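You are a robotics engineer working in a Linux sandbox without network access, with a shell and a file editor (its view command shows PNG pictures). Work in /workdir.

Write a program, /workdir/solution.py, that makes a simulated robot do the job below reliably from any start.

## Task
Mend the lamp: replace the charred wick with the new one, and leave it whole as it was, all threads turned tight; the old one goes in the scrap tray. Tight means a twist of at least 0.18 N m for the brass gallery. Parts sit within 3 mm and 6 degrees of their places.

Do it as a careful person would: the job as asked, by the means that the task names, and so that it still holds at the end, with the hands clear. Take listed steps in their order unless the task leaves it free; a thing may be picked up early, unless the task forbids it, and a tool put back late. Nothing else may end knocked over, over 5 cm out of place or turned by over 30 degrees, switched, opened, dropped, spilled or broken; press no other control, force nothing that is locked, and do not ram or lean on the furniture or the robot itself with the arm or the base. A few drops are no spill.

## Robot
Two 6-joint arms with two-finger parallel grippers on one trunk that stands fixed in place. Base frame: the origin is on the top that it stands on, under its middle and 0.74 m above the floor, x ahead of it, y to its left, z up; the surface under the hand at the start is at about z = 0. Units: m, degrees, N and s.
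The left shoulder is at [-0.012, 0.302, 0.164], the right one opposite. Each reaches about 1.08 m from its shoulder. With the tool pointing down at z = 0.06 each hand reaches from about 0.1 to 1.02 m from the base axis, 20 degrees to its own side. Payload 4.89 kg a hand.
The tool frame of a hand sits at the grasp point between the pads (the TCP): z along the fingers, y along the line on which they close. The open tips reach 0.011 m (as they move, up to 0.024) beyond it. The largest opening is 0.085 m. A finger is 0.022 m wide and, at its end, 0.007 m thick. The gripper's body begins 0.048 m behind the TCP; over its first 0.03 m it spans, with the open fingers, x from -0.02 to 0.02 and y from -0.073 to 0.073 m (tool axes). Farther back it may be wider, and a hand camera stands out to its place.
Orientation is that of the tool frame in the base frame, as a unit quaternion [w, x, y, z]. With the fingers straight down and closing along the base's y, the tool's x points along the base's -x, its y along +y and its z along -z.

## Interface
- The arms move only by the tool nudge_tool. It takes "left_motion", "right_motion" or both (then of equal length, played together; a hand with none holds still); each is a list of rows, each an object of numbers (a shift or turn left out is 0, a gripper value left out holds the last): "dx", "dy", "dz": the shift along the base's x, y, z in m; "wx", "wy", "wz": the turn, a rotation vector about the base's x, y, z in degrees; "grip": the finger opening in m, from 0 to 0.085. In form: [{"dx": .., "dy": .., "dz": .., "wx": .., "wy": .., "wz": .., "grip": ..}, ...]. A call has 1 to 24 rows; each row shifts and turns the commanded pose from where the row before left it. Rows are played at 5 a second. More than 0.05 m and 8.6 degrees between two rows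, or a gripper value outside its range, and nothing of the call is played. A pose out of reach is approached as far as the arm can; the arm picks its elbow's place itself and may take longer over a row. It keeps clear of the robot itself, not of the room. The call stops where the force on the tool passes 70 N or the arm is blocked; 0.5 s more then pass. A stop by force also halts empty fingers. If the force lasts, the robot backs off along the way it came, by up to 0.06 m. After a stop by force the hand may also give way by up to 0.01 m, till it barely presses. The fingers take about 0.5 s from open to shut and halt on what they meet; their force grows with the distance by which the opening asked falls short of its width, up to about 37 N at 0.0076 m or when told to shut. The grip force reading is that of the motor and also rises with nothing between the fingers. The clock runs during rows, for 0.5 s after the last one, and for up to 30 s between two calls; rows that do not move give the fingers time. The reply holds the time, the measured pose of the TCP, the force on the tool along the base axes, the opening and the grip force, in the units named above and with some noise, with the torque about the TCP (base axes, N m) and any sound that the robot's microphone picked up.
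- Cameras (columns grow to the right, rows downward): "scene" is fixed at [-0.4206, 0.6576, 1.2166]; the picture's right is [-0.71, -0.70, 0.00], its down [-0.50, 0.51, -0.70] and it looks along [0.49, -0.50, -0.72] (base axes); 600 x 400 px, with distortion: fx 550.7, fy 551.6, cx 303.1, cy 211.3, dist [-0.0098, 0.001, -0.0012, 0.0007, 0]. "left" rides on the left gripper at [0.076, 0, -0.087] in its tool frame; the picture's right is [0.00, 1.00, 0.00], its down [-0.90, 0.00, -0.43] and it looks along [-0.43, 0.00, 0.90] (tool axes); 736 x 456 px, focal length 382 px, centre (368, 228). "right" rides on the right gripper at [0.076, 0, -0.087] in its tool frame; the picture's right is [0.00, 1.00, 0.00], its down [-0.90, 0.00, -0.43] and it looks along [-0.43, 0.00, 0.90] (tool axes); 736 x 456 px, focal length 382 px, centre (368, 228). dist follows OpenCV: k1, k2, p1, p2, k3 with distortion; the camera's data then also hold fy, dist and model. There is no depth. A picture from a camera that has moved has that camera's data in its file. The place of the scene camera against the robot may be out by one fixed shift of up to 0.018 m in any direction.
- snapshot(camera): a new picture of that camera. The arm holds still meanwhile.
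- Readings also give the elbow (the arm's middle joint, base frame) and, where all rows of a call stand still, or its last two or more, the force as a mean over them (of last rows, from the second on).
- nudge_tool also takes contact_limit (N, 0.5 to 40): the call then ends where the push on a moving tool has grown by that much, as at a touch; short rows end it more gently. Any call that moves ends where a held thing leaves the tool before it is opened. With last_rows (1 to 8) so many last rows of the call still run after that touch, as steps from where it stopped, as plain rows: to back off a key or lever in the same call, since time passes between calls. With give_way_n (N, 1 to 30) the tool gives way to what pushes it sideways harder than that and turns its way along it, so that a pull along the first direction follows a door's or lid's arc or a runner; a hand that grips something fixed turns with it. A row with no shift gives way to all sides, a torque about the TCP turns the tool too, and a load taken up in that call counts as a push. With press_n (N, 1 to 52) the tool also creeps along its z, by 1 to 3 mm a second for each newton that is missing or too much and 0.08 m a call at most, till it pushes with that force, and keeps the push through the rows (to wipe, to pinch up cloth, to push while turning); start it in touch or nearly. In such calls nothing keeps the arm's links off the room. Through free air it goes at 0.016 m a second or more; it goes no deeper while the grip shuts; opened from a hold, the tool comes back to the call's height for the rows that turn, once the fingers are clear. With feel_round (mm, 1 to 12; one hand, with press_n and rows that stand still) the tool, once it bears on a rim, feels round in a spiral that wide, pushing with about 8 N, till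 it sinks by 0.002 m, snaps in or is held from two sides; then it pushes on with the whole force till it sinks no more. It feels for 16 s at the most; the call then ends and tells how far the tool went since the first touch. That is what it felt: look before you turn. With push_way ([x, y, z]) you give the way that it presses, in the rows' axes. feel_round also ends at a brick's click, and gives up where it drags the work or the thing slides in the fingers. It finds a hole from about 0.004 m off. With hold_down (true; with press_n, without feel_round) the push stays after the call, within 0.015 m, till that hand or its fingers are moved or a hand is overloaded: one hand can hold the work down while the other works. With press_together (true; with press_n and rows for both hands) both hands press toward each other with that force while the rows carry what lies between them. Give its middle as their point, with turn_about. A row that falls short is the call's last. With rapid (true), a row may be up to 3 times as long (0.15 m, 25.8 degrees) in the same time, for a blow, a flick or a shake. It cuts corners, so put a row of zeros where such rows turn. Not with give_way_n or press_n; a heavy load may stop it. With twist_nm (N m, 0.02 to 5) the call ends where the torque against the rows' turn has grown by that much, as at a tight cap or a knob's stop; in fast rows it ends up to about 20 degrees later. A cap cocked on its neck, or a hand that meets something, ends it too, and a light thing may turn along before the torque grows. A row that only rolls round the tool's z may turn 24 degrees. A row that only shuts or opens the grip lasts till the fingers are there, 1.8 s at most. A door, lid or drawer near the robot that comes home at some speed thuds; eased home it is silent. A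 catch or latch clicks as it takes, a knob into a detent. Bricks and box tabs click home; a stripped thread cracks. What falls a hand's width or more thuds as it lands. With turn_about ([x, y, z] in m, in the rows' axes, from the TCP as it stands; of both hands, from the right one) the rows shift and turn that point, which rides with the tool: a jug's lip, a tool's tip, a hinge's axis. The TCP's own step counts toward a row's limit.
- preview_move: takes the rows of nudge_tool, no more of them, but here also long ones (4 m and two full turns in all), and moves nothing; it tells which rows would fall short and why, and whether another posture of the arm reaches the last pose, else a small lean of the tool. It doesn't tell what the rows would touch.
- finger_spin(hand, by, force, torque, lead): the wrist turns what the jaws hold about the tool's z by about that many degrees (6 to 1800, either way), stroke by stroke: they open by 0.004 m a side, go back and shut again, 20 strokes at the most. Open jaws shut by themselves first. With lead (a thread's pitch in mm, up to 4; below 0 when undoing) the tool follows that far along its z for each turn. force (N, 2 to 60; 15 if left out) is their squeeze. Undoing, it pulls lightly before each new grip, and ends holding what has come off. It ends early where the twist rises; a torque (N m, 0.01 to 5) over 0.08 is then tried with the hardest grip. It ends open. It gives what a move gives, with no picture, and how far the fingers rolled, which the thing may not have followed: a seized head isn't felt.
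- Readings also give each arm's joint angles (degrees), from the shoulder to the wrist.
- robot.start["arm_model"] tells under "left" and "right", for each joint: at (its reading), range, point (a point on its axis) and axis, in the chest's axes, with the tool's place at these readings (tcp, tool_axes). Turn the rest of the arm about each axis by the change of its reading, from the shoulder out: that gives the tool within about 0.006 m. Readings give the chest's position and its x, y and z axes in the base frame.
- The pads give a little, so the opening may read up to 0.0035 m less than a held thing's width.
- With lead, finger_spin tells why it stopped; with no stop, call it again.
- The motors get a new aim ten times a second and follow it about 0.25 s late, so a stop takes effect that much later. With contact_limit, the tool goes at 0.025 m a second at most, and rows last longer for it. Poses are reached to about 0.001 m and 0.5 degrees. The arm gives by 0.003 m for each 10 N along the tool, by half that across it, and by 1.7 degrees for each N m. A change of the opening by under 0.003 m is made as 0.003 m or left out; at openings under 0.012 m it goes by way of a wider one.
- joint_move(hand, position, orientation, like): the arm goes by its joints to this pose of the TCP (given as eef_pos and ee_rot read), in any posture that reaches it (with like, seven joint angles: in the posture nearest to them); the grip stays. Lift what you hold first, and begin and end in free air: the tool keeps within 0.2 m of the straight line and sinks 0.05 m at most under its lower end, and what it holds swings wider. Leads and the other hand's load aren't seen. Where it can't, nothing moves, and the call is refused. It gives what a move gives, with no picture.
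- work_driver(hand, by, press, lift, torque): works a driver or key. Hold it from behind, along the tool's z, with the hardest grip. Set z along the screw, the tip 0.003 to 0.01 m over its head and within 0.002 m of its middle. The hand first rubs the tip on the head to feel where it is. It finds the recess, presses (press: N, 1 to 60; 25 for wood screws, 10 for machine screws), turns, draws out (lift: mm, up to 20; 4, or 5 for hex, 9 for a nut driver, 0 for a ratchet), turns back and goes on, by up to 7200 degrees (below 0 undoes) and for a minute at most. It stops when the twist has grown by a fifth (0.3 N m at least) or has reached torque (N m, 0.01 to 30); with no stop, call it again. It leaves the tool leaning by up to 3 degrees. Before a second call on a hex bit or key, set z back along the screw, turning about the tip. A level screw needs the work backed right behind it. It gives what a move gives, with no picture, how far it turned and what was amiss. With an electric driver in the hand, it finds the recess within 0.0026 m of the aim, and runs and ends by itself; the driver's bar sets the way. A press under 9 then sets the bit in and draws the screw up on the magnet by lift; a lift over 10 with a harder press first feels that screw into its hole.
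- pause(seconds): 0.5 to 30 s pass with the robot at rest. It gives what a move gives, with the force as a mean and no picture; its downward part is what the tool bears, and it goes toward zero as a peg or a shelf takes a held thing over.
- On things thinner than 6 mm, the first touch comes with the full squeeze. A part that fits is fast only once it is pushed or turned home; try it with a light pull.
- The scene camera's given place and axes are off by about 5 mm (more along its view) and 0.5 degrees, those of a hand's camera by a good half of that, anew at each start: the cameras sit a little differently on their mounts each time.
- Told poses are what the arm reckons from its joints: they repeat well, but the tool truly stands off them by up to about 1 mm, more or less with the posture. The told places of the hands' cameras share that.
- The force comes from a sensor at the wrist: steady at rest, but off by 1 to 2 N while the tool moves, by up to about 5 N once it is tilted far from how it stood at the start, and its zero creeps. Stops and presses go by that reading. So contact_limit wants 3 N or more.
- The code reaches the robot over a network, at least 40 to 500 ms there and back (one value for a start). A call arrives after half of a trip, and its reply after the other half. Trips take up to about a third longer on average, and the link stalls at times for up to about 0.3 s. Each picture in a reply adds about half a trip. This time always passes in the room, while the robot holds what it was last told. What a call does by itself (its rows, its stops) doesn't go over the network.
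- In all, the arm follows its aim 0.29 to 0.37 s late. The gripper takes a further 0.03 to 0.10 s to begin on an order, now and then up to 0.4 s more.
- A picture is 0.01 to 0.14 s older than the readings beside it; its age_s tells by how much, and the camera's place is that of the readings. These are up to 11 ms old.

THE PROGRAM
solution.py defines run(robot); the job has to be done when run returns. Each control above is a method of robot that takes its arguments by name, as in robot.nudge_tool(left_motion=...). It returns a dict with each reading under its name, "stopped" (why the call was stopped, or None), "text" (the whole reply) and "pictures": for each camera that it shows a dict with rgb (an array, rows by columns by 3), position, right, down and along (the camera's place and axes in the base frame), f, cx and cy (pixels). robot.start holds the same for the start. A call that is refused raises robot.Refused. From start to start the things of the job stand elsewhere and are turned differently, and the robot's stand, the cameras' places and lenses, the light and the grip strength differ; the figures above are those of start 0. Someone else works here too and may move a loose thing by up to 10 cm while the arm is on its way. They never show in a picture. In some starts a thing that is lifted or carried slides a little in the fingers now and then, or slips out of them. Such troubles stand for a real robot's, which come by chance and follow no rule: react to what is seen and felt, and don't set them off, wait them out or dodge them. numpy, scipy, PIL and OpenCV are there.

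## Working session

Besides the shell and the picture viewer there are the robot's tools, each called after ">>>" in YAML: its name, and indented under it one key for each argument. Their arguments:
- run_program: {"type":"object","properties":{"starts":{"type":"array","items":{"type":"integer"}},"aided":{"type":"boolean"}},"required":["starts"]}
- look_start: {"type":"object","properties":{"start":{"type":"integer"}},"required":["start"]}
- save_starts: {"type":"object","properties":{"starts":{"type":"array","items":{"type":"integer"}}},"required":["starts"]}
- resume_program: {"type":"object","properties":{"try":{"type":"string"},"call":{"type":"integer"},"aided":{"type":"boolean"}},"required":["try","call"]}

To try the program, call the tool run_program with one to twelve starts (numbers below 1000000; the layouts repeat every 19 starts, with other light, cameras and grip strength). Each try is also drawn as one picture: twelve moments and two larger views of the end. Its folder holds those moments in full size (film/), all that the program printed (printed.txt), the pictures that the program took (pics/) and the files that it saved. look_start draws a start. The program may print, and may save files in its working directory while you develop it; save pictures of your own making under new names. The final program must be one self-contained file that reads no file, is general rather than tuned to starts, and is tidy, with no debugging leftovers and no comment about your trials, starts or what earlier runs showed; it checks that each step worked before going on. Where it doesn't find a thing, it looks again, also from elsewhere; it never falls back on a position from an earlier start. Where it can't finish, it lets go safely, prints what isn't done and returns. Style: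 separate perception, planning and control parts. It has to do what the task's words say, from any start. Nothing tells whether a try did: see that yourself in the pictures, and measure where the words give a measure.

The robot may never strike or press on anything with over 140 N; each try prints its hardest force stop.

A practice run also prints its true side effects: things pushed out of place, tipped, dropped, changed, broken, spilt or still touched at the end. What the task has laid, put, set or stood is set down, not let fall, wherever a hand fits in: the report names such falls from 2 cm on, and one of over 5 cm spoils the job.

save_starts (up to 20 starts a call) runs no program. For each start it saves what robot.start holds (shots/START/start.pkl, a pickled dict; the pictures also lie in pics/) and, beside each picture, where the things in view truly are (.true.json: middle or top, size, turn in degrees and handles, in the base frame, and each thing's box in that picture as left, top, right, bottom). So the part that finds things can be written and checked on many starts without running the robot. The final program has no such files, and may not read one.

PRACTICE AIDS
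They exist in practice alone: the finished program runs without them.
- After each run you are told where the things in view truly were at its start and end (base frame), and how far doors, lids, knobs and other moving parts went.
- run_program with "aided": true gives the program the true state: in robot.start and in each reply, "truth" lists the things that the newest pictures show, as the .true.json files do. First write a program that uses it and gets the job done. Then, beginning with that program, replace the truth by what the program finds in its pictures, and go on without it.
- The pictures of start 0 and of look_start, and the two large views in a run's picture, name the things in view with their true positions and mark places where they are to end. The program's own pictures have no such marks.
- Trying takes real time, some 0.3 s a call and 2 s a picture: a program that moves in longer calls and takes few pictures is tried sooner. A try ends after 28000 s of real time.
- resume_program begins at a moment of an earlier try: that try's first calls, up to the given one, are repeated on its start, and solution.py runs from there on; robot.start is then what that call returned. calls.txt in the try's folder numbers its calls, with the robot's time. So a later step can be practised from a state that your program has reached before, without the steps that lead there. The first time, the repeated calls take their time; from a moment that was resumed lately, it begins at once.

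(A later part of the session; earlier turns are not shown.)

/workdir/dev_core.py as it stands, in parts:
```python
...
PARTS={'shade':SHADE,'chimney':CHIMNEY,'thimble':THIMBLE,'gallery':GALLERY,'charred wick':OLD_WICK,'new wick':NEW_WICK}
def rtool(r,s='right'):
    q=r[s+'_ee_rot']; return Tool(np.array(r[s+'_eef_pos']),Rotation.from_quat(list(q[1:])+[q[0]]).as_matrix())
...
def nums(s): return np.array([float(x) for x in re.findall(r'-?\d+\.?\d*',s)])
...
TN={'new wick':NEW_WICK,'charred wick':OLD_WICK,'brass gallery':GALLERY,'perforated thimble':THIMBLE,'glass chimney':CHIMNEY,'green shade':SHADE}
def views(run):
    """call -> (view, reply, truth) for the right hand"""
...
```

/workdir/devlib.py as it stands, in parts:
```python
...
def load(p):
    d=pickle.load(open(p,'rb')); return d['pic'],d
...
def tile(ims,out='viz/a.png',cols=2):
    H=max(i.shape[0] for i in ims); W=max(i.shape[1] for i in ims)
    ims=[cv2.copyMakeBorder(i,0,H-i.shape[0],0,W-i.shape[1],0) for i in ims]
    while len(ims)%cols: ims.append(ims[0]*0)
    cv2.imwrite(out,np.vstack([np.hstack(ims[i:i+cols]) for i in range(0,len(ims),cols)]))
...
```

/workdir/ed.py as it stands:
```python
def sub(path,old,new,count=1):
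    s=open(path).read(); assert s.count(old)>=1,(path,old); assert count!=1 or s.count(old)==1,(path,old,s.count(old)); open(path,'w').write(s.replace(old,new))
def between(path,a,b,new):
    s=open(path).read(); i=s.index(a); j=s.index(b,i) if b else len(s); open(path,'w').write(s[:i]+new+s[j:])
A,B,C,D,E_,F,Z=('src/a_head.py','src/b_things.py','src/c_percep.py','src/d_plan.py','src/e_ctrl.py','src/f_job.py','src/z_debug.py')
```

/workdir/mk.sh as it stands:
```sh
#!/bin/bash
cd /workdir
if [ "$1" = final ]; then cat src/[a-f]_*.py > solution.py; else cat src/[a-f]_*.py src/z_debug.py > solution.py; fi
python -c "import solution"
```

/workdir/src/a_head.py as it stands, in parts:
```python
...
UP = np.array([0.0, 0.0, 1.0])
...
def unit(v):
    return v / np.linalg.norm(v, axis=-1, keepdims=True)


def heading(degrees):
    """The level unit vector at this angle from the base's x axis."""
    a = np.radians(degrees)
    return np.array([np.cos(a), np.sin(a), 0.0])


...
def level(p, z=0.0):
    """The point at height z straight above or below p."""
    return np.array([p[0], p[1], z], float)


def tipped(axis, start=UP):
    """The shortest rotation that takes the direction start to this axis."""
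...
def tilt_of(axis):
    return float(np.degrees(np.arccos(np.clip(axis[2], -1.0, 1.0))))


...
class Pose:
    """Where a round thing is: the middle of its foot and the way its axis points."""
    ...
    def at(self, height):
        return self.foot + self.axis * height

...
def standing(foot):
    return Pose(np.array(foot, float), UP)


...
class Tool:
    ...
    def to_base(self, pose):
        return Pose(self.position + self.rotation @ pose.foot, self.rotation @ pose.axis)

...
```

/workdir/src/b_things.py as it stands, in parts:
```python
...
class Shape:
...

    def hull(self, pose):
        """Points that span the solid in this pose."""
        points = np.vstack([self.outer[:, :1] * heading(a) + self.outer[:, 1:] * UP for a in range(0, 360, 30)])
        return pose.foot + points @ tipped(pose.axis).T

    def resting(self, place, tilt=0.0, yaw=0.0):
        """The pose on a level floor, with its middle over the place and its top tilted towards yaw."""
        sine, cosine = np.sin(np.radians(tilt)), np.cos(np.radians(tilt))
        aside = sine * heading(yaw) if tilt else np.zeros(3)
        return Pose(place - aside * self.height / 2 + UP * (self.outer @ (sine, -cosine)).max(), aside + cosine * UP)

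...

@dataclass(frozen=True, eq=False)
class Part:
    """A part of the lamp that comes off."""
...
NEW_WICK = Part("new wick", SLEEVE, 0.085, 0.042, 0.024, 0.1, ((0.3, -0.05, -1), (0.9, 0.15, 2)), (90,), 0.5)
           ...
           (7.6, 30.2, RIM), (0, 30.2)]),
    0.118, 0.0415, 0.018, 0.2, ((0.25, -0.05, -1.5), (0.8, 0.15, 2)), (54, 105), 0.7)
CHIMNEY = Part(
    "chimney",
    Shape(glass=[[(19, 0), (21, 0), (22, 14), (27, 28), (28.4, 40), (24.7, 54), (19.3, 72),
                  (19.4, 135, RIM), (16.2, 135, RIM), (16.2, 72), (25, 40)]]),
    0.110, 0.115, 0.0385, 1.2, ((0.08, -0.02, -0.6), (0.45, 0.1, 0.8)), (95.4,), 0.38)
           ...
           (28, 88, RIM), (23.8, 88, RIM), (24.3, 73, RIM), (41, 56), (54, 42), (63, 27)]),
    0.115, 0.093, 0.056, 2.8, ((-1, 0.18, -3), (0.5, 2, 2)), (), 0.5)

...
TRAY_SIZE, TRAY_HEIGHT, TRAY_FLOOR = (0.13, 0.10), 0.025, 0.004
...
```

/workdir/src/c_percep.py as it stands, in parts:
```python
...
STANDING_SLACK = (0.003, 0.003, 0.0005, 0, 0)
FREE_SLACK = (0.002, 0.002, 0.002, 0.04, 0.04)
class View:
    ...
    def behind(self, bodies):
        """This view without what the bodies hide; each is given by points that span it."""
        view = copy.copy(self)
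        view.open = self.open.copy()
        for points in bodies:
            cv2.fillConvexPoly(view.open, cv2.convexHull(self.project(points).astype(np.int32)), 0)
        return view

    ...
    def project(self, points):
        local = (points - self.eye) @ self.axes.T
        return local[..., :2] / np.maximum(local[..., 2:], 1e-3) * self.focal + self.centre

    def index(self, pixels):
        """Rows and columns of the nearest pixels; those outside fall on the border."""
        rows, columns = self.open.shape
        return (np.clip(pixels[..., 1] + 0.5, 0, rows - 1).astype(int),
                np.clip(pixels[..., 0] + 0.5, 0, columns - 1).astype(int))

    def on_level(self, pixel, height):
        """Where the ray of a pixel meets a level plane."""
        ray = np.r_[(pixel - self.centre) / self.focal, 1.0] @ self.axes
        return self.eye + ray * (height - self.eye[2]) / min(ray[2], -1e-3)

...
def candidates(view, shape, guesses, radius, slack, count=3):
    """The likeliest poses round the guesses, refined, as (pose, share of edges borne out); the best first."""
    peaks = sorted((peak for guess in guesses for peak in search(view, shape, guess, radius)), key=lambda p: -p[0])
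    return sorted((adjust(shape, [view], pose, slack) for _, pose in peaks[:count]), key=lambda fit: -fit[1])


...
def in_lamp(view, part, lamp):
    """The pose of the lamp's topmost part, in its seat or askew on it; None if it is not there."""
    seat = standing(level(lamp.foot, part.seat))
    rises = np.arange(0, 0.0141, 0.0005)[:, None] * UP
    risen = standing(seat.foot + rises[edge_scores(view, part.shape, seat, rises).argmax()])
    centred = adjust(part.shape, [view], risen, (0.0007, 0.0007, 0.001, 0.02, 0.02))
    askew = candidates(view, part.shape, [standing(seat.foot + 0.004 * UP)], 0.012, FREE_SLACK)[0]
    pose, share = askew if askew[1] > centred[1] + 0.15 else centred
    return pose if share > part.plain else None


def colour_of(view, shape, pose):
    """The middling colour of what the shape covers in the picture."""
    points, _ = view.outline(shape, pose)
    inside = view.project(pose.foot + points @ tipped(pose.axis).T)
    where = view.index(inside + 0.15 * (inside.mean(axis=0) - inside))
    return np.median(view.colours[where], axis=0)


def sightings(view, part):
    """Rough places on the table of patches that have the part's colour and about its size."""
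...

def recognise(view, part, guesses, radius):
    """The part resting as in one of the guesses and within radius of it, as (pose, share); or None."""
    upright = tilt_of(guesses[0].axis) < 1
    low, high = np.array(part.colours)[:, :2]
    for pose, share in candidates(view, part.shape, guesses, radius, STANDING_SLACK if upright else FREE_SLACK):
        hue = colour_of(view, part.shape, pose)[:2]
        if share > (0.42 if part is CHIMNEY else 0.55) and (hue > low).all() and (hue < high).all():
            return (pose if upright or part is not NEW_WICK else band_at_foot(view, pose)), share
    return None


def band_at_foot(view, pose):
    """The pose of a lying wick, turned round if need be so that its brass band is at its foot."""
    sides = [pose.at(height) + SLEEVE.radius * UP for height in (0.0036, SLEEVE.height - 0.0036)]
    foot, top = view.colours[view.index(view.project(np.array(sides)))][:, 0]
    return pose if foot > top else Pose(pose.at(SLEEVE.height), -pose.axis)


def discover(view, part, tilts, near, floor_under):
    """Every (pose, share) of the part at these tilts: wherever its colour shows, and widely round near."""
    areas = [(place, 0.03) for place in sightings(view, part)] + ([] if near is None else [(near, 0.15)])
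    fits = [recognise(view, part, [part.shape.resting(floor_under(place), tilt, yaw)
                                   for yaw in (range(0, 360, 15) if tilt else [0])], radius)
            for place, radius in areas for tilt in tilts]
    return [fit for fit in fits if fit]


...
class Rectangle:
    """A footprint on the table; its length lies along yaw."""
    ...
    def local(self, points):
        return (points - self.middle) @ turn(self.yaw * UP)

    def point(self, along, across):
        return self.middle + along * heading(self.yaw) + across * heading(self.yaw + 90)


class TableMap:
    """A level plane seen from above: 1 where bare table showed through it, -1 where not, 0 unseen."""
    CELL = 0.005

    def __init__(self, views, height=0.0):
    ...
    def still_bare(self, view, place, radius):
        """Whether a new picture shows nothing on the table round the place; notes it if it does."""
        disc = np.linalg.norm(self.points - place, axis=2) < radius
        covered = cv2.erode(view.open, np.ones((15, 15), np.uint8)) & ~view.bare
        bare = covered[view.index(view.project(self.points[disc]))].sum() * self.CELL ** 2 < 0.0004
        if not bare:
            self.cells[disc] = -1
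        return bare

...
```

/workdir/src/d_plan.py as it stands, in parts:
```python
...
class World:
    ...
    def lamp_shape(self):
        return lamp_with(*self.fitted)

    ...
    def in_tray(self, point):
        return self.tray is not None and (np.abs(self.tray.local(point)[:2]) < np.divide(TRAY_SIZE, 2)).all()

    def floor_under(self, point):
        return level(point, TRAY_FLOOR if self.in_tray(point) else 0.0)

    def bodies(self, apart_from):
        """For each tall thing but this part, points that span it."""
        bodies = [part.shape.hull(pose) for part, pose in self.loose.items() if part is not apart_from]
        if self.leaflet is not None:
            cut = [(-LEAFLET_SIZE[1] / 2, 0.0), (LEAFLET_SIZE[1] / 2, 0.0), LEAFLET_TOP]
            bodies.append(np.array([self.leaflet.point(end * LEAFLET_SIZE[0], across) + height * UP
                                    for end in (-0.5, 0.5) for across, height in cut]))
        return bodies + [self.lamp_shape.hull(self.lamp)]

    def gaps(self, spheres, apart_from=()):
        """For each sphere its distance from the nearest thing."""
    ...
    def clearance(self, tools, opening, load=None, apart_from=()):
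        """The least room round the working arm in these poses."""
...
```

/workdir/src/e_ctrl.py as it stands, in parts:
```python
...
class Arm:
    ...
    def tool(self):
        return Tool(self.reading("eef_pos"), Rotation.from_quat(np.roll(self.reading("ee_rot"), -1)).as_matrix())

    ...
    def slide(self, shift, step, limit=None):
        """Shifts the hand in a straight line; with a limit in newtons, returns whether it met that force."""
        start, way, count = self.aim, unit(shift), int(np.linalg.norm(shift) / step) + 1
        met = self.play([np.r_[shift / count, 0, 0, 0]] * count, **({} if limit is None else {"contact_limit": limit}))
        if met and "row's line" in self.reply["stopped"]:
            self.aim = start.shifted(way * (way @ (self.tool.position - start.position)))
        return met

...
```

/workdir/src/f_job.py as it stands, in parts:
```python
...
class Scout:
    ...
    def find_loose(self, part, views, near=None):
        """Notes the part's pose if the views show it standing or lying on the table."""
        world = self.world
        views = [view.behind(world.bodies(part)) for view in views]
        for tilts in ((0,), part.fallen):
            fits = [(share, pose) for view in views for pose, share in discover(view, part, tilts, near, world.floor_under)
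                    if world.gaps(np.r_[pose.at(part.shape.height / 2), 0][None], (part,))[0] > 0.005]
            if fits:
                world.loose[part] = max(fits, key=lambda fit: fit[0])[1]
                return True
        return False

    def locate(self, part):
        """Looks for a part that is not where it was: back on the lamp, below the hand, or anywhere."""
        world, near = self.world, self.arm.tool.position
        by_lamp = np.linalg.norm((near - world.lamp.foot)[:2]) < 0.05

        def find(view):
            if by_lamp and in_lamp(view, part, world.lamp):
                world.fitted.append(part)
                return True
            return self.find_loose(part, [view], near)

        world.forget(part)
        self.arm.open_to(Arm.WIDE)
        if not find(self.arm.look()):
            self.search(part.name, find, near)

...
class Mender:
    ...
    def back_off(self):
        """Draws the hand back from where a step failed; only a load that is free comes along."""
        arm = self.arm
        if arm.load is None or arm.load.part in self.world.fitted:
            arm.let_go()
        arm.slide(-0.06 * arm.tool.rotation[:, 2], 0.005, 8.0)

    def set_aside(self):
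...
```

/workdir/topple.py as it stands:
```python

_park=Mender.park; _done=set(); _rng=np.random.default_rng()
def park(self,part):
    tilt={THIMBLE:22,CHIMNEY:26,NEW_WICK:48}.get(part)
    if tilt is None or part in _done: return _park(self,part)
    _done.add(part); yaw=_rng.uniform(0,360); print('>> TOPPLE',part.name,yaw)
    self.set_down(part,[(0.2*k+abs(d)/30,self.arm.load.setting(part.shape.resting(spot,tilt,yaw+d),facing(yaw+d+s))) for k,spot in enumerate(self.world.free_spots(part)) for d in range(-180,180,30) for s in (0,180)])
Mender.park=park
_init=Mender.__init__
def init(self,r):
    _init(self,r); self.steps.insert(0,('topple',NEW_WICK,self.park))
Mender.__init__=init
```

View /workdir/viz/a.png

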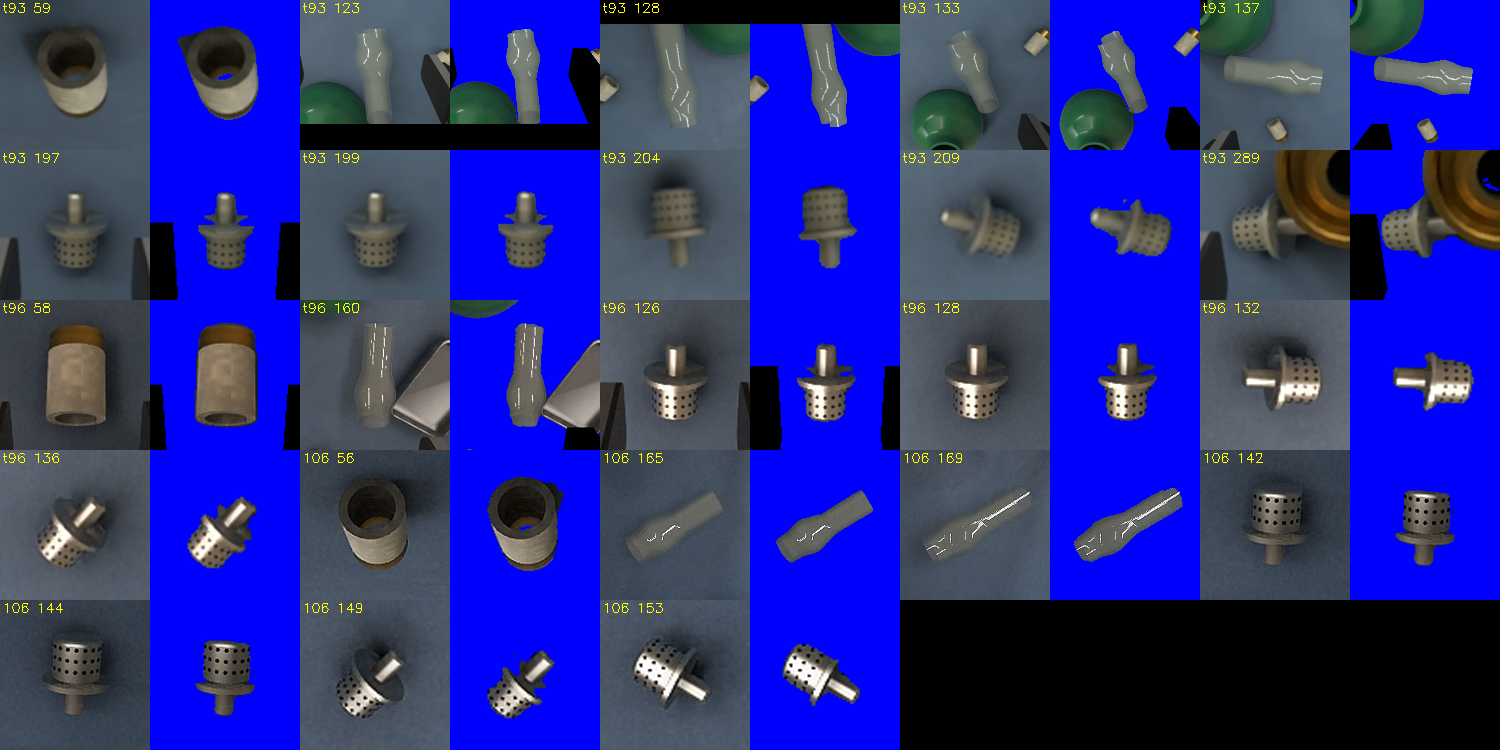

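```bash
cd /workdir; cp -r src src_bak_024; cat > /tmp/e.py <<'EOF'
from ed import *
between(B,'    def hull(self, pose):','    def resting(','''    def rings(self, pose, corners=None):
        """For each corner of the outline a ring of points round the solid in this pose."""
        corners = self.corners if corners is None else corners
        points = np.stack([corners[:, :1] * heading(a) + corners[:, 1:] * UP for a in range(0, 360, 30)], axis=1)
        return pose.foot + points @ tipped(pose.axis).T

    def hull(self, pose, margin=0.0):
        """Points that span the solid in this pose, with a margin all round."""
        grown = self.outer + margin * np.sign(self.outer - (0.0, self.height / 2))
        return self.rings(pose, grown).reshape(-1, 3)

''')
between(C,'def recognise(view','def band_at_foot','''def stands_out(view, shape, pose, radius):
    """The pose, shifted by up to radius, that best fills a patch on bare table, as (score up to 1, pose)."""
    middle = pose.at(shape.height / 2)
    pixel, scale = view.project(middle), view.focal / max((middle - view.eye) @ view.axes[2], 0.1)
    rings = np.clip(view.project(shape.rings(pose)) - pixel, -400, 400)
    border, reach = int(0.004 * scale) + 1, int(radius * scale)
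    half = int(np.abs(rings).max()) + border + 1
    inside = np.zeros((2 * half + 1, 2 * half + 1), np.float32)
    for pair in zip(rings, rings[1:]):
        cv2.fillConvexPoly(inside, cv2.convexHull(np.round(np.vstack(pair) + half).astype(np.int32)), 1)
    around = cv2.dilate(inside, None, iterations=border) - inside
    covered = view.open * (np.float32(0.5) - view.bare)
    window = cv2.getRectSubPix(covered, (2 * (half + reach) + 1,) * 2, tuple(pixel))
    scores = cv2.matchTemplate(window, inside / inside.sum() - around / around.sum(), cv2.TM_CCORR)
    _, best, _, where = cv2.minMaxLoc(scores)
    return best, Pose(pose.foot + view.on_level(pixel + where - reach, middle[2]) - middle, pose.axis)


def recognise(view, part, guesses, radius):
    """The part resting as in one of the guesses and within radius of it, as (pose, share); or None."""
    fallen = tilt_of(guesses[0].axis) > 1
    low, high = np.array(part.colours)[:, :2]
    for pose, share in candidates(view, part.shape, guesses, radius, FREE_SLACK if fallen else STANDING_SLACK):
        hue = colour_of(view, part.shape, pose)[:2]
        clear = share > (0.42 if part is CHIMNEY else 0.55) and (hue > low).all() and (hue < high).all()
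        if clear or (fallen and share > 0.3 and stands_out(view, part.shape, pose, 0.0)[0] > 0.65):
            return (band_at_foot(view, pose) if fallen and part is NEW_WICK else pose), share
    return None


''')
between(C,'def discover(view','@dataclass\nclass Rectangle','''def standing_fits(view, part, near, floor_under):
    """Every (pose, share) of the part standing upright: wherever its colour shows, and widely round near."""
    areas = [(place, 0.03) for place in sightings(view, part)] + ([] if near is None else [(near, 0.15)])
    return filter(None, [recognise(view, part, [standing(floor_under(place))], radius) for place, radius in areas])


def fallen_fits(view, part, tray):
    """Every (pose, share) of the part lying on the bare table or in the tray."""
    def poses(place, step):
        return [part.shape.resting(place, tilt, yaw) for tilt in part.fallen for yaw in range(0, 360, step)]

    fits = []
    for place in sightings(view, part):
        ranked = sorted((stands_out(view, part.shape, pose, 0.02) for pose in poses(place, 4)), key=lambda f: -f[0])
        if ranked and ranked[0][0] > 0.6:
            fits.append(recognise(view, part, [pose for _, pose in ranked[:6]], 0.003))
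    if part.fallen and view.open[view.index(view.project(tray.middle))]:
        fit = recognise(view, part, poses(tray.middle + TRAY_FLOOR * UP, 8), 0.055)
        fits += [fit] if fit and tray.contains(fit[0].at(part.shape.height / 2), -0.008) else []
    return filter(None, fits)


''')
sub(C,'''    def point(self, along, across):''','''    def contains(self, point, margin=0.0):
        return (np.abs(self.local(point)[:2]) < np.divide(self.size, 2) + margin).all()

    def point(self, along, across):''')
sub(D,'''        return self.tray is not None and (np.abs(self.tray.local(point)[:2]) < np.divide(TRAY_SIZE, 2)).all()''','''        return self.tray.contains(point)''')
sub(D,'''bodies = [part.shape.hull(pose) for part, pose in self.loose.items() if part is not apart_from]''','''bodies = [part.shape.hull(pose, 0.002) for part, pose in self.loose.items() if part is not apart_from]''')
sub(D,'''        return bodies + [self.lamp_shape.hull(self.lamp)]''','''        return bodies + [self.lamp_shape.hull(self.lamp, 0.002)]''')
between(F,'        for tilts in ((0,), part.fallen):','    def locate(','''        for fits_in in (lambda view: standing_fits(view, part, near, world.floor_under),
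                        lambda view: fallen_fits(view, part, world.tray)):
            fits = [(share, pose) for view in views for pose, share in fits_in(view)
                    if world.gaps(np.r_[pose.at(part.shape.height / 2), 0][None], (part,))[0] > 0.005]
            if fits:
                world.loose[part] = max(fits, key=lambda fit: fit[0])[1]
                return True
        return False

''')
EOF
python /tmp/e.py; cat > t10.py <<'EOF'
from dev_core import *
L=pickle.load(open('viz/lying.pkl','rb')); ims=[]
for run,name,calls,foot,axis in L:
    V=views(run); part=TN[name]; pose=Pose(foot,axis); sh=part.shape
    l=[l for l in open(run+'/printed.txt') if l.startswith('  tray True')][0]; n=nums(l); 
    tc=[t for t in pickle.load(open(run+'/log.pkl','rb'))[0]['truth'] if 'tray' in t['name'] and 'centre' in t][0]['centre']
    tray=Rectangle(level(tc),n[3],TRAY_SIZE)
    for k in calls:
        v=V[k][0](); t=time.process_time(); fits=list(fallen_fits(v,part,tray))
        print(run[-3:],name[-7:],k,'true out %.2f'%stands_out(v,sh,pose,0.003)[0],'t %.1f'%(time.process_time()-t),[('%.2f'%q,'%.2f'%stands_out(v,sh,p,0)[0],((p.at(sh.height/2)-pose.at(sh.height/2))*1000).round(1).tolist(),round(np.degrees(np.arccos(np.clip(p.axis@unit(pose.axis),-1,1))))) for p,q in fits])
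EOF
python t10.py
```

```text
Traceback (most recent call last):
  File "/workdir/t10.py", line 6, in <module>
    tc=[t for t in pickle.load(open(run+'/log.pkl','rb'))[0]['truth'] if 'tray' in t['name'] and 'centre' in t][0]['centre']
       ~~~~~~~~~~~~~~~~~~~~~~~~~~~~~~~~~~~~~~~~~~~~~~~~~~~~~~~~~~~~~~~~~~~~~~~~~~~~~~~~~~~~~~~~~~~~~~~~~~~~~~~~^^^
IndexError: list index out of range
```

```bash
cd /workdir; sed -i '/^    tc=\[t for/d; s/tray=Rectangle(level(tc),n\[3\],TRAY_SIZE)/tray=Rectangle(level(n[:3]),n[3],TRAY_SIZE)/' t10.py; python t10.py
```

```text
t93 ew wick 59 true out 0.88 t 0.4 [('0.88', '0.86', [0.2, 0.9, -0.2], 0)]
t93 ew wick 61 true out 0.88 t 0.3 [('0.88', '0.86', [0.2, 1.0, -0.3], 0)]
t93 ew wick 65 true out 0.86 t 1.1 [('0.62', '0.82', [-0.6, 0.3, -0.7], 1)]
t93 ew wick 70 true out 0.87 t 0.2 [('0.73', '0.87', [0.1, -0.1, -0.2], 0)]
t93 ew wick 74 true out 0.90 t 0.1 [('0.75', '0.89', [-0.2, -0.2, -0.6], 1)]
t93 ew wick 78 true out 0.86 t 0.5 [('0.73', '0.86', [-0.3, -0.1, -0.1], 2)]
t93 ew wick 95 true out 0.90 t 0.4 [('0.91', '0.90', [0.0, -0.2, -0.9], 0)]
t93 ew wick 100 true out 0.91 t 0.2 [('0.94', '0.88', [-0.2, -0.5, -0.7], 0)]
t93 ew wick 128 true out 0.89 t 1.2 [('0.82', '0.88', [-0.3, 0.2, -0.8], 1)]
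t93 chimney 123 true out 0.72 t 2.6 [('0.57', '0.72', [-0.6, -0.2, -0.6], 1)]
t93 chimney 128 true out 0.74 t 2.3 [('0.61', '0.72', [0.1, -0.5, 1.1], 2), ('0.52', '0.25', [-234.8, -24.1, 3.0], 132)]
t93 chimney 133 true out 0.74 t 2.5 [('0.43', '0.74', [1.1, 1.3, -1.6], 2)]
t93 chimney 137 true out 0.84 t 0.6 [('0.67', '0.83', [-0.4, -0.6, -0.5], 1)]
t93 thimble 197 true out 0.79 t 1.0 [('0.55', '0.78', [0.3, 0.0, -0.5], 1)]
t93 thimble 199 true out 0.79 t 1.0 [('0.57', '0.79', [0.3, 0.1, -0.6], 1)]
t93 thimble 204 true out 0.88 t 0.8 [('0.43', '0.85', [-0.5, 0.9, -0.2], 5)]
t93 thimble 209 true out 0.79 t 0.8 [('0.51', '0.74', [-0.2, 0.3, 0.1], 5)]
t93 thimble 213 true out 0.78 t 0.5 [('0.44', '0.75', [-0.1, 0.5, 0.1], 2)]
t93 thimble 217 true out 0.75 t 1.2 [('0.42', '0.72', [-0.2, 0.5, -0.1], 2)]
t93 thimble 229 true out 0.84 t 0.7 [('0.45', '0.82', [-0.3, 1.4, 0.3], 5)]
t93 thimble 268 true out 0.58 t 1.4 []
t93 thimble 289 true out 0.51 t 0.9 []
t96 ew wick 58 true out 0.89 t 0.2 [('0.81', '0.90', [0.1, 0.1, -0.3], 0)]
t96 ew wick 60 true out 0.88 t 0.2 [('0.79', '0.90', [0.0, 0.1, -0.2], 0)]
t96 ew wick 98 true out 0.72 t 0.6 [('0.76', '0.71', [-0.2, -0.2, 0.4], 179)]
t96 ew wick 103 true out 0.87 t 2.2 [('0.93', '0.89', [-0.7, -0.4, 0.2], 1)]
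t96 ew wick 105 true out 0.89 t 2.5 [('0.91', '0.89', [-0.6, -0.7, 0.3], 0)]
t96 chimney 160 true out 0.81 t 1.5 [('0.46', '0.17', [-116.2, 45.5, 3.6], 21)]
t96 thimble 126 true out 0.82 t 0.6 [('0.56', '0.80', [-0.2, -0.6, 0.5], 2)]
t96 thimble 128 true out 0.83 t 0.3 [('0.61', '0.81', [-0.1, -0.6, 0.5], 3)]
t96 thimble 132 true out 0.81 t 0.2 [('0.54', '0.76', [-0.5, -1.4, 0.5], 4)]
t96 thimble 136 true out 0.80 t 0.2 [('0.53', '0.77', [-0.6, -0.8, 0.6], 2)]
t96 thimble 140 true out 0.89 t 0.6 [('0.43', '0.81', [-1.8, 0.1, 1.0], 5)]
t96 thimble 168 true out 0.85 t 2.1 [('0.47', '0.81', [-1.2, -0.7, 0.7], 2), ('0.58', '0.63', [64.0, 525.0, 1.2], 53)]
106 ew wick 56 true out 0.89 t 0.2 [('0.95', '0.89', [0.1, -0.1, -0.0], 0)]
106 ew wick 58 true out 0.89 t 0.2 [('0.91', '0.88', [0.0, -0.1, -0.0], 0)]
106 ew wick 63 true out 0.90 t 0.2 [('0.72', '0.90', [0.0, 0.2, -0.2], 0)]
106 ew wick 68 true out 0.94 t 0.2 [('0.79', '0.92', [0.5, 0.1, -0.4], 1)]
106 ew wick 72 true out 0.93 t 0.2 [('0.74', '0.90', [0.1, 0.3, -0.6], 1)]
106 ew wick 92 true out -0.00 t 0.2 []
106 ew wick 97 true out -0.00 t 0.0 []
106 chimney 165 true out 0.87 t 0.3 [('0.53', '0.86', [0.4, -0.4, -0.1], 2)]
106 chimney 169 true out 0.86 t 0.4 [('0.47', '0.85', [0.2, -0.7, -2.4], 2)]
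106 thimble 142 true out 0.79 t 0.3 [('0.41', '0.77', [-1.0, -0.0, 0.9], 1)]
106 thimble 144 true out 0.79 t 0.5 [('0.45', '0.76', [-0.9, -0.1, 1.0], 1)]
106 thimble 149 true out 0.68 t 0.6 [('0.58', '0.67', [-0.8, -0.1, 1.4], 3)]
106 thimble 153 true out 0.78 t 0.2 [('0.48', '0.74', [-0.3, 0.4, 1.2], 8)]
106 thimble 157 true out 0.82 t 0.2 [('0.42', '0.81', [-1.0, 0.2, 1.3], 3)]
```

```bash
cd /workdir; cat > /tmp/e.py <<'EOF'
from ed import *
between(C,'    fits = []\n    for place in sightings(view, part):','@dataclass\nclass Rectangle','''    fits, beside = [], view.behind([tray.box(TRAY_HEIGHT, 0.004)])
    for place in sightings(beside, part):
        ranked = sorted((stands_out(beside, part.shape, pose, 0.02) for pose in poses(place, 4)), key=lambda f: -f[0])
        if ranked and ranked[0][0] > 0.55:
            fits.append(recognise(beside, part, [pose for _, pose in ranked[:6]], 0.003))
    if part.shape.height < 0.05 and view.open[view.index(view.project(tray.middle))]:
        fit = recognise(view, part, poses(tray.middle + TRAY_FLOOR * UP, 8), 0.055)
        fits += [fit] if fit and tray.contains(fit[0].at(part.shape.height / 2), -0.008) else []
    return filter(None, fits)


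''')
sub(C,'''across * heading(self.yaw + 90)
''','''across * heading(self.yaw + 90)

    def box(self, height, margin):
        """The corners of a box of this height on the footprint, with a margin all round."""
        along, across = np.divide(self.size, 2) + margin
        return np.array([self.point(a, b) + z * UP for a, b, z in product((-along, along), (-across, across), (0, height))])
''')
EOF
python /tmp/e.py; python t10.py | grep -i 'chimney\| 98 \| 268\| 168'; cat > t11.py <<'EOF'
from dev_core import *
V=views('runs/024_start96'); ims=[]
for k in (98,160): ims.append(V[k][0]().rgb[:,:,::-1])
tile(ims)
EOF
python t11.py
```

```text
t93 chimney 123 true out 0.72 t 0.3 [('0.57', '0.72', [-0.6, -0.2, -0.6], 1)]
t93 chimney 128 true out 0.74 t 0.8 [('0.61', '0.72', [0.1, -0.5, 1.1], 2)]
t93 chimney 133 true out 0.74 t 0.3 [('0.43', '0.74', [1.1, 1.3, -1.6], 2)]
t93 chimney 137 true out 0.84 t 0.5 [('0.67', '0.83', [-0.4, -0.6, -0.5], 1)]
t93 thimble 268 true out 0.58 t 1.3 []
t96 ew wick 98 true out 0.72 t 0.4 [('0.76', '0.71', [-0.2, -0.2, 0.4], 179)]
t96 chimney 160 true out 0.81 t 0.6 [('0.67', '0.82', [-1.0, -0.1, 0.1], 1)]
t96 thimble 168 true out 0.85 t 2.1 [('0.47', '0.81', [-1.2, -0.7, 0.7], 2), ('0.58', '0.63', [64.0, 525.0, 1.2], 53)]
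106 chimney 165 true out 0.87 t 0.3 [('0.53', '0.86', [0.4, -0.4, -0.1], 2)]
106 chimney 169 true out 0.86 t 0.4 [('0.47', '0.85', [0.2, -0.7, -2.4], 2)]
```

View /workdir/viz/a.png

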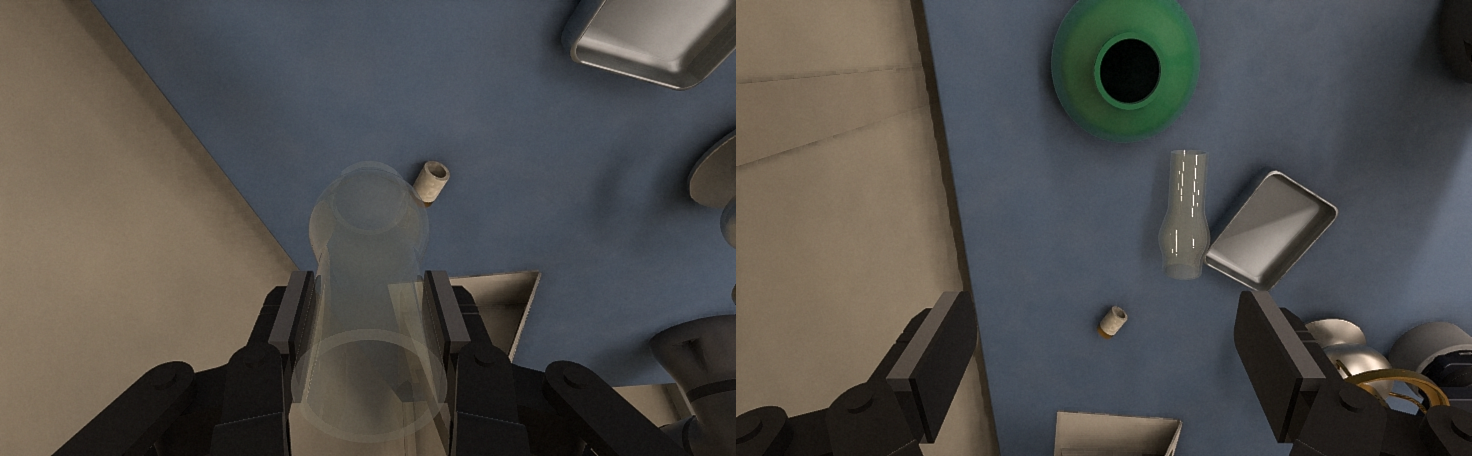

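```bash
cd /workdir; cat > /tmp/e.py <<'EOF'
from ed import *
sub(C,'''    return pose if share > part.plain else None''','''    too_warm = colour_of(view, part.shape, pose)[0] > part.colours[1][0] + 0.25  # the brass below shows instead
    return pose if share > part.plain and not too_warm else None''')
sub(B,'(54, 105), 0.7)','(54, 105), 0.5)')
sub(B,'(), 0.5)','(), 0.53)')
sub(F,'''        arm.slide(-0.06 * arm.tool.rotation[:, 2], 0.005, 8.0)
''','''        if self.world.clearance([arm.tool], arm.opening, arm.load) < 0.04 or arm.tool.position[2] < 0.15:
            arm.slide(-0.06 * arm.tool.rotation[:, 2], 0.005, 8.0)
''')
EOF
python /tmp/e.py; cat > t12.py <<'EOF'
from dev_core import *
x,y=np.meshgrid(np.arange(-0.2,0.85,0.005),np.arange(-0.9,0.9,0.005),indexing='ij'); P=np.dstack([x,y,0*x])
R={}
for run in sorted(glob.glob('runs/02[0-4]*')):
    L=open(run+'/printed.txt').read().split('\n'); V=views(run); n=0; part=None
    for i,l in enumerate(L):
        m=re.match(r'   #(\d+)',l)
        if m: n=int(m[1])
        if l.startswith('>> park'): part=PARTS[l[8:].strip()]; place=None
        elif l.startswith('>>'): part=None
        if part and l.startswith('  chose'): place=level(nums(l)[:3]/1000)
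        if part and place is not None and l.startswith('  held'):
            k=min(j for j in V if j>n); v=V[k][0](); tool=rtool(V[k][1]); h=nums(l)
            ax=np.radians(h[3:5]); pose=tool.to_base(Pose(h[:3]/1000,np.r_[ax,-np.sqrt(1-ax@ax)]))
            v=v.behind([part.shape.hull(pose)])
            disc=np.linalg.norm(P-place,axis=2)<part.shape.radius+0.02
            op=cv2.erode(v.open,np.ones((15,15),np.uint8)); idx=v.index(v.project(P[disc]))
            R.setdefault(part.name,[]).append((run[5:],int((op&~v.bare)[idx].sum()),round(op[idx].mean(),2))); part=None
for k,a in R.items(): print(k,len(a),'seen',np.median([b[2] for b in a]),[b for b in a if b[1]])
EOF
python t12.py
```

```text
Traceback (most recent call last):
  File "/workdir/t12.py", line 5, in <module>
    L=open(run+'/printed.txt').read().split('\n'); V=views(run); n=0; part=None
                                                     ~~~~~^^^^^
  File "/workdir/dev_core.py", line 42, in views
    S=shots(run); m=mount_of(run); tc=None; out={}
  File "/workdir/dev_core.py", line 16, in shots
    start,log=pickle.load(open(run+'/log.pkl','rb'))[:2]
                          ~~~~^^^^^^^^^^^^^^^^^^^^^
FileNotFoundError: [Errno 2] No such file or directory: 'runs/022_start65/log.pkl'
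```

```bash
cd /workdir; sed -i "s/^    L=open(run+'\/printed.txt')/    if not os.path.exists(run+'\/log.pkl'): continue\n&/" t12.py; python t12.py
```

```text
shade 16 seen 0.09 []
chimney 13 seen 0.6 []
thimble 13 seen 1.0 []
gallery 17 seen 0.68 [('024_start93', 14, np.float64(0.68)), ('024_start93', 5, np.float64(0.78))]
new wick 5 seen 0.66 []
charred wick 1 seen 1.0 []
```

```bash
cd /workdir; sed -i 's/self.CELL \*\* 2 < 0.0004/self.CELL ** 2 < 0.0001/' src/c_percep.py; ./mk.sh; cat topple.py >> solution.py; python -c "import solution"
```

```text
(no output)
```

>>> run_program:
  starts: [93,106]
  aided: true

```text
start 93: the program ran to its end; ended at 366 s after 213 calls; force stops 0; side effects: none; picture: runs/025_start93/film.png
truly, at the start (base frame, m): glass chimney middle [0.15, 0.1, 0.178], turned -90.0 degrees; green shade middle [0.15, 0.1, 0.159], turned -90.0 degrees; scrap tray top [0.085, -0.183, 0.004], turned -84.0 degrees; leaflet middle [0.397, 0.399, 0.133], turned -81.0 degrees; oil lamp font middle [0.15, 0.1, 0.065], turned -90.0 degrees
truly, at the end (base frame, m): new wick middle [0.396, -0.056, 0.012], turned -31.0 degrees; perforated thimble middle [0.456, 0.02, 0.012], turned 95.0 degrees; glass chimney middle [0.342, -0.091, 0.027], turned 78.0 degrees; green shade middle [0.355, -0.255, 0.044], turned 145.0 degrees; brass gallery middle [0.356, 0.061, 0.021], turned -141.0 degrees; charred wick middle [0.086, -0.188, 0.022], turned -36.0 degrees; scrap tray top [0.085, -0.183, 0.004], turned -84.0 degrees
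 were too many setbacks with the new wick.
>> back_off
   #209 t=359 n=1 d=[0 0 0 0] 0.085-> [  89.1 -153.1  164.8] F [1.1, -0.9, 0.0] Tz -0.06 op 0.0852 0.1  
   #210 preview every row is in reach
  chose [ 338.51 -225.18  420.  ] roll 60 lean 0
   #211 preview every row is in reach
   #212 t=365 n=24 d=[ 249.3  -71.4  254.9 -107.4] -> [ 338.5 -225.2  420.1] F [1.7, 0.0, -1.0] Tz 0.03 op 0.0852 0.0  
   #213 t=366 n=1 d=[0. 0. 0. 0.] -> [ 338.5 -225.2  420.1] F [1.9, 0.2, -1.3] Tz 0.02 op 0.0852 0.0  
Not done: fit the new wick; fit the gallery; fit the thimble; fit the chimney; fit the shade.
mount [ 0.73 -0.58  5.02 -0.01 -0.2  -0.1 ] cpu 29
                                                                                                                                                                                                                                                                                                                                                                                                                                                                                                                                                                                                                                                                                                                                                                                                                                                                                                                                                                                                                                                                                                                                                                                                                                                                                                                                                                                                                                                                                                                                                            
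EVENTS 8 TROUBLES ['#200 the hand cannot get there', '#202 the hand cannot get there', '#203 the hand cannot get there', '#204 the hand cannot get there', '#205 the hand cannot get there', '#206 the hand cannot get there', '#207 the hand cannot get there', '#208 the hand cannot get there', '#208 there were too many setbacks with the new wick']

start 106: the program ran to its end; ended at 1539 s after 943 calls; force stops 0; side effects: none; picture: runs/025_start106/film.png
truly, at the start (base frame, m): new wick middle [0.243, 0.173, 0.018], turned 95.0 degrees; glass chimney middle [0.15, 0.0, 0.178], turned -90.0 degrees; green shade middle [0.15, 0.0, 0.159], turned -90.0 degrees; scrap tray top [0.087, -0.211, 0.004], turned -125.0 degrees; leaflet middle [0.457, 0.213, 0.133], turned -102.0 degrees
truly, at the end (base frame, m): new wick middle [0.15, -0.001, 0.103], turned -36.0 degrees; perforated thimble middle [0.34, -0.195, 0.012], turned -53.0 degrees; glass chimney middle [0.266, 0.192, 0.027], turned -139.0 degrees; green shade middle [0.457, -0.412, 0.044], turned 119.0 degrees; brass gallery middle [0.149, -0.001, 0.107], turned -62.0 degrees; charred wick middle [0.089, -0.214, 0.022], turned -75.0 degrees; scrap tray top [0.087, -0.211, 0.004], turned -125.0 degrees
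ce thimble True [ 333.   -181.09   16.12] [ 0.48 -0.84 -0.24] [0.52, 0.29, 0.26]
   #940 preview every row is in reach
  chose [ 338.61 -224.98  420.  ] roll 60 lean 0
   #941 preview every row is in reach
   #942 t=1537 n=24 d=[-17.7    2.8  332.2  113.84] -> [ 340.8 -225.5  420.1] F [0.9, -1.0, -0.7] Tz -0.02 op 0.0312 0.0  
   #943 t=1538 n=5 d=[-2.3   0.3   0.   15.67] -> [ 338.9 -224.8  420. ] F [0.8, -0.5, -0.3] Tz -0.02 op 0.0312 0.0  
Not done: fit the thimble; fit the chimney; fit the shade.
mount [-0.43  1.88 -2.46 -0.04 -0.    0.05] cpu 70
                                                                                                                                                                                                                                                                                                                                                                                                                                                                                                                                                                                                                                                                                                                                                                                                                                                                                                                                                                                                                                                                                                                                                                                                                                                                                                                                                                                                                                                                                                                                                            
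EVENTS 28 TROUBLES ['#410 the thimble sits askew in the fingers', '#490 the thimble sits askew in the fingers', '#563 the thimble sits askew in the fingers', '#636 the thimble sits askew in the fingers', '#709 the thimble sits askew in the fingers', '#782 the thimble sits askew in the fingers', '#855 the thimble sits askew in the fingers', '#928 the thimble sits askew in the fingers', '#928 there were too many setbacks with the thimble']
```

```bash
cd /workdir; grep -v '^   #' runs/025_start106/printed.txt | cut -c1-170 | grep -v '^ *$' | sed -n '12,150p' | grep -v 'lamp True\|^  top'; echo; grep -v '^   #' runs/025_start93/printed.txt | cut -c1-170 | grep -v '^ *$' | grep -i 'found\|inplace'
```

```text
  inplace new wick True [243.13 173.52  -0.06] [0. 0. 1.] [0.92, 0.11]
  inplace new wick True [243.26 173.58  -0.2 ] [0. 0. 1.] [0.95, 0.48, 0.34]
>> TOPPLE new wick 271.9217758745422
  chose [ 340.61 -258.05   36.78] roll -57 lean 48
EVENT #49 t=99 SLIDE new wick [ 1.25 -0.17 23.11] -> [ 0.47 -0.23 23.84] tilt 43 at [ 0.35 -0.22  0.32]
EVENT #50 t=102 SLIDE new wick [ 0.47 -0.23 23.84] -> [ 0.98  0.16 23.79] tilt 48 at [ 0.34 -0.26  0.14]
  held [ 0.27  0.1  42.14] [ 0.28 -0.05] q 0.82
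EVENT #54 t=109 MOVE new wick [0.34, -0.24, 0.021] -> [0.344, -0.252, 0.012] tilt 90 yaw -5.0->6.0 tcp [ 0.34 -0.26  0.04]
  inplace new wick False [ 339.55 -226.63    8.92] [ 0.02 -0.74  0.67] [0.42, 0.24, 0.22]
>> locate new wick
  found new wick True (array([ 342.33, -233.78,   11.45]), array([ 0.1 , -0.99,  0.  ]))
>> take shade
  chose [150.43   0.2  285.  ] roll 60 lean 0
>> park shade
  chose [ 399.82 -449.89   93.1 ] roll -2 lean 0
  held [ 0.15  0.37 93.44] [-0.28 -0.08] q 0.78
  inplace shade True [ 400.17 -449.94    0.02] [0. 0. 1.] [0.85, 0.27]
>> take chimney
  chose [150.44   0.14 285.  ] roll 60 lean 0
>> TOPPLE chimney 316.0203711863532
  chose [219.98 225.54 112.9 ] roll 81 lean 26
EVENT #96 t=187 SLIDE glass chimney [ 0.72 -0.13 47.  ] -> [ 0.75  0.54 47.3 ] tilt 26 at [0.22 0.23 0.21]
  held [  0.46   0.5  115.43] [-0.25 -0.09] q 0.61
EVENT #100 t=194 MOVE glass chimney [0.206, 0.24, 0.071] -> [0.266, 0.192, 0.027] tilt 96 yaw -76.0->-139.0 tcp [0.22 0.23 0.11]
  inplace chimney False [183.71 260.55   0.  ] [0. 0. 1.] [0.21, 0.18, 0.17]
>> locate chimney
  found chimney False False
>> search  find 
  chose [239.8 207.3 200. ] roll 118 lean 0
  found chimney True (array([215.44, 235.89,  32.16]), array([ 0.76, -0.65, -0.1 ]))
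>> take thimble
  chose [150.29  -0.02 219.5 ] roll 60 lean 0
>> TOPPLE thimble 16.621777420408144
  chose [ 394.49 -122.26   40.46] roll -31 lean 22
EVENT #122 t=230 SLIDE perforated thimble [-0.41 -0.07 26.1 ] -> [-0.03 -0.01 26.85] tilt 22 at [ 0.39 -0.12  0.14]
  held [-0.85  0.09 42.78] [-0.02  0.02] q 0.74
EVENT #127 t=239 MOVE perforated thimble [0.385, -0.12, 0.015] -> [0.406, -0.127, 0.012] tilt 106 yaw 135.0->39.0 tcp [ 0.4  -0.12  0.04]
  inplace thimble False [ 379.5  -118.69    0.  ] [0. 0. 1.] [0.32, 0.18, 0.16]
>> locate thimble
  found thimble True (array([ 392.07, -123.7 ,   15.94]), array([ 0.93, -0.25, -0.27]))
>> take gallery
  chose [150.13   0.2  182.  ] roll 60 lean 0
>> unscrew 
>> park gallery
  chose [ 295.09 -149.95   37.9 ] roll 3 lean 0
  held [-1.08 -0.13 38.25] [-0.   -0.17] q 0.87
  inplace gallery True [ 295.23 -149.44   -0.45] [0. 0. 1.] [0.83, 0.32]
>> take charred wick
  chose [150.14   0.1  187.  ] roll 60 lean 0
>> scrap charred wick
  chose [  90. -210.  270.] roll 60 lean 0
  held [-0.21  0.02 42.1 ] [0.08 0.05] q 0.77
  tray True Rectangle(middle=array([ 0.09, -0.21,  0.  ]), yaw=56, size=(0.13, 0.1))
  chose [  90.85 -205.11   47.68] roll 83 lean 12
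EVENT #196 t=365 SLIDE charred wick [ 0.32 -0.   23.6 ] -> [ 0.16 -0.28 23.4 ] tilt 12 at [ 0.09 -0.21  0.15]
  held [-0.32  0.07 42.48] [0.01 0.05] q 0.84
EVENT #200 t=372 MOVE charred wick [0.09, -0.21, 0.024] -> [0.089, -0.214, 0.022] tilt 0 yaw -73.0->-75.0 tcp [ 0.09 -0.2   0.05]
  inplace charred wick True [  89.64 -213.84    3.86] [0. 0. 1.] [0.92, 0.33, 0.32]
>> take new wick
  chose [ 346.31 -272.47   29.96] roll -60 lean 35
  inplace new wick True [ 342.08 -233.91   11.06] [ 0.11 -0.99  0.  ] [0.78, 0.45, 0.35]
EVENT #209 t=388 MOVE green shade [0.4, -0.45, 0.044] -> [0.457, -0.412, 0.044] tilt 0 yaw 120.0->119.0 tcp [ 0.35 -0.31  0.08]
  inplace new wick True [ 342.39 -234.12   11.23] [ 0.1  -0.99  0.01] [0.68, 0.51, 0.4]
>> fit new wick
>> park new wick
  chose [ 380.16 -663.08   39.36] roll 148 lean 54
EVENT #223 t=408 SLIDE new wick [ 6.84 -0.17 26.9 ] -> [ 6.74  0.39 27.09] tilt 13 at [ 0.39 -0.63  0.2 ]
EVENT #224 t=410 SLIDE new wick [ 6.74  0.39 27.09] -> [ 7.26 -0.07 26.99] tilt 1 at [ 0.38 -0.66  0.14]
  held [21.1  -0.1  38.11] [-46.7    0.29] q 0.55
  inplace new wick True [ 385.83 -644.95    0.02] [0. 0. 1.] [0.78, 0.29, 0.26]
>> take new wick
  chose [ 385.83 -644.95   42.02] roll -6 lean 0
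  inplace new wick True [ 386.01 -645.96   -0.  ] [0. 0. 1.] [0.96, 0.23]
  inplace new wick True [ 386.02 -645.91   -0.09] [0. 0. 1.] [0.93, 0.34, 0.32]
  chose [149.94  -0.71 198.79] roll 60 lean 0
  held [ 0.35  0.06 42.42] [-0.06 -0.21] q 0.82
  INSERT new wick True -0.6
  chose [149.93  -0.87 187.  ] roll 60 lean 0
>> take gallery
  chose [ 295.23 -149.44   36.55] roll 3 lean 0
  inplace gallery True [ 295.33 -149.11   -0.54] [0. 0. 1.] [0.78]
  inplace gallery True [ 295.24 -149.36   -0.66] [0. 0. 1.] [0.81, 0.33, 0.32]
>> fit gallery
  chose [150.05  -0.66 194.16] roll 60 lean 0
  held [ 0.41 -0.02 37.56] [-0.01 -0.13] q 0.86
  INSERT gallery True 5.4
>> screw_tight
  chose [149.97  -0.85 182.  ] roll 60 lean 0
>> take thimble
  chose [ 419.56 -131.14   29.12] roll -34 lean 11
  inplace thimble True [ 392.24 -123.48   15.84] [ 0.93 -0.25 -0.27] [0.49, 0.36, 0.26]
  inplace thimble True [ 392.12 -123.76   16.38] [ 0.93 -0.24 -0.28] [0.6, 0.28, 0.26]
>> fit thimble
>> park thimble
  chose [ 347.13 -207.35   29.73] roll -68 lean 9
  held [26.33  0.34 18.16] [-57.05   0.18] q 0.60
  inplace thimble True [ 330.43 -183.84   16.02] [ 0.5  -0.82 -0.27] [0.52, 0.29, 0.29]
>> take thimble
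  chose [ 347.61 -212.09   30.12] roll -59 lean 20
  inplace thimble True [ 330.84 -184.17   15.94] [ 0.51 -0.82 -0.27] [0.46, 0.4, 0.2]
  inplace thimble True [ 330.49 -184.58   16.03] [ 0.51 -0.81 -0.27] [0.55, 0.28, 0.28]
>> park thimble
  chose [ 349.2  -210.93   30.05] roll -61 lean 20
  held [26.7  -0.17 24.12] [-57.14   0.43] q 0.71
  inplace thimble True [ 332.53 -182.04   16.11] [ 0.48 -0.84 -0.24] [0.39, 0.26, 0.24]
>> take thimble
  chose [ 350.58 -213.54   29.55] roll -55 lean 29
  inplace thimble True [ 333.23 -183.19   16.07] [ 0.49 -0.84 -0.24] [0.56, 0.43, 0.39]
  inplace thimble True [ 333.25 -182.88   16.  ] [ 0.48 -0.83 -0.26] [0.56, 0.31, 0.26]
>> park thimble
  chose [ 350.87 -213.82   29.95] roll -55 lean 29
  held [26.31 -0.04 27.98] [-55.75   0.13] q 0.46
  inplace thimble True [ 331.66 -183.31   16.16] [ 0.5  -0.82 -0.26] [0.47, 0.27, 0.24]
>> take thimble
  chose [ 348.91 -211.46   30.36] roll -59 lean 20
  inplace thimble True [ 331.73 -183.45   16.08] [ 0.52 -0.82 -0.26] [0.49, 0.28, 0.18]
  inplace thimble True [ 331.68 -183.63   16.12] [ 0.52 -0.81 -0.27] [0.48, 0.3, 0.28]
  chose [149.6   -0.7  181.86] roll 60 lean 0
EVENT #408 t=719 SLIDE perforated thimble [11.23 -0.3  23.29] -> [11.36 -0.04 23.35] tilt 84 at [ 0.18 -0.01  0.2 ]
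  held [26.13 -0.22 24.82] [-57.1   -0.04] q 0.57
TROUBLE the thimble sits askew in the fingers
Setback: the thimble sits askew in the fingers.

  found new wick True (array([220.61, 317.55,   0.01]), array([0., 0., 1.]))
  inplace new wick True [218.61 315.8    0.02] [0. 0. 1.] [0.83]
  inplace new wick True [218.6  315.94   0.02] [0. 0. 1.] [0.93, 0.23, 0.02]
  inplace new wick False [407.51 -33.93   8.92] [-0.42 -0.62  0.67] [0.17, 0.13, 0.11]
  found new wick True (array([405.01, -41.48,  11.86]), array([-0.51, -0.86,  0.  ]))
  inplace shade True [ 355.06 -254.83   -0.32] [0. 0. 1.] [0.83, 0.34, 0.32]
  inplace chimney False [236.11 -83.6    0.  ] [0. 0. 1.] [0.03, 0.02, 0.02]
  found chimney True (array([274.1 , -85.14,  32.99]), array([ 0.99, -0.09, -0.1 ]))
  inplace thimble False [479.97  32.7    0.  ] [0. 0. 1.] [0.12, 0.1, 0.09]
  found thimble True (array([468.92,  27.35,  15.96]), array([-0.85, -0.46, -0.26]))
  inplace gallery True [355.42  60.82  -0.33] [0. 0. 1.] [0.74, 0.26, 0.22]
  inplace charred wick False [  84.6  -188.72    4.  ] [0. 0. 1.] [0.55, 0.24, 0.22]
  found charred wick True (array([  85.78, -189.16,    3.94]), array([0., 0., 1.]))
```

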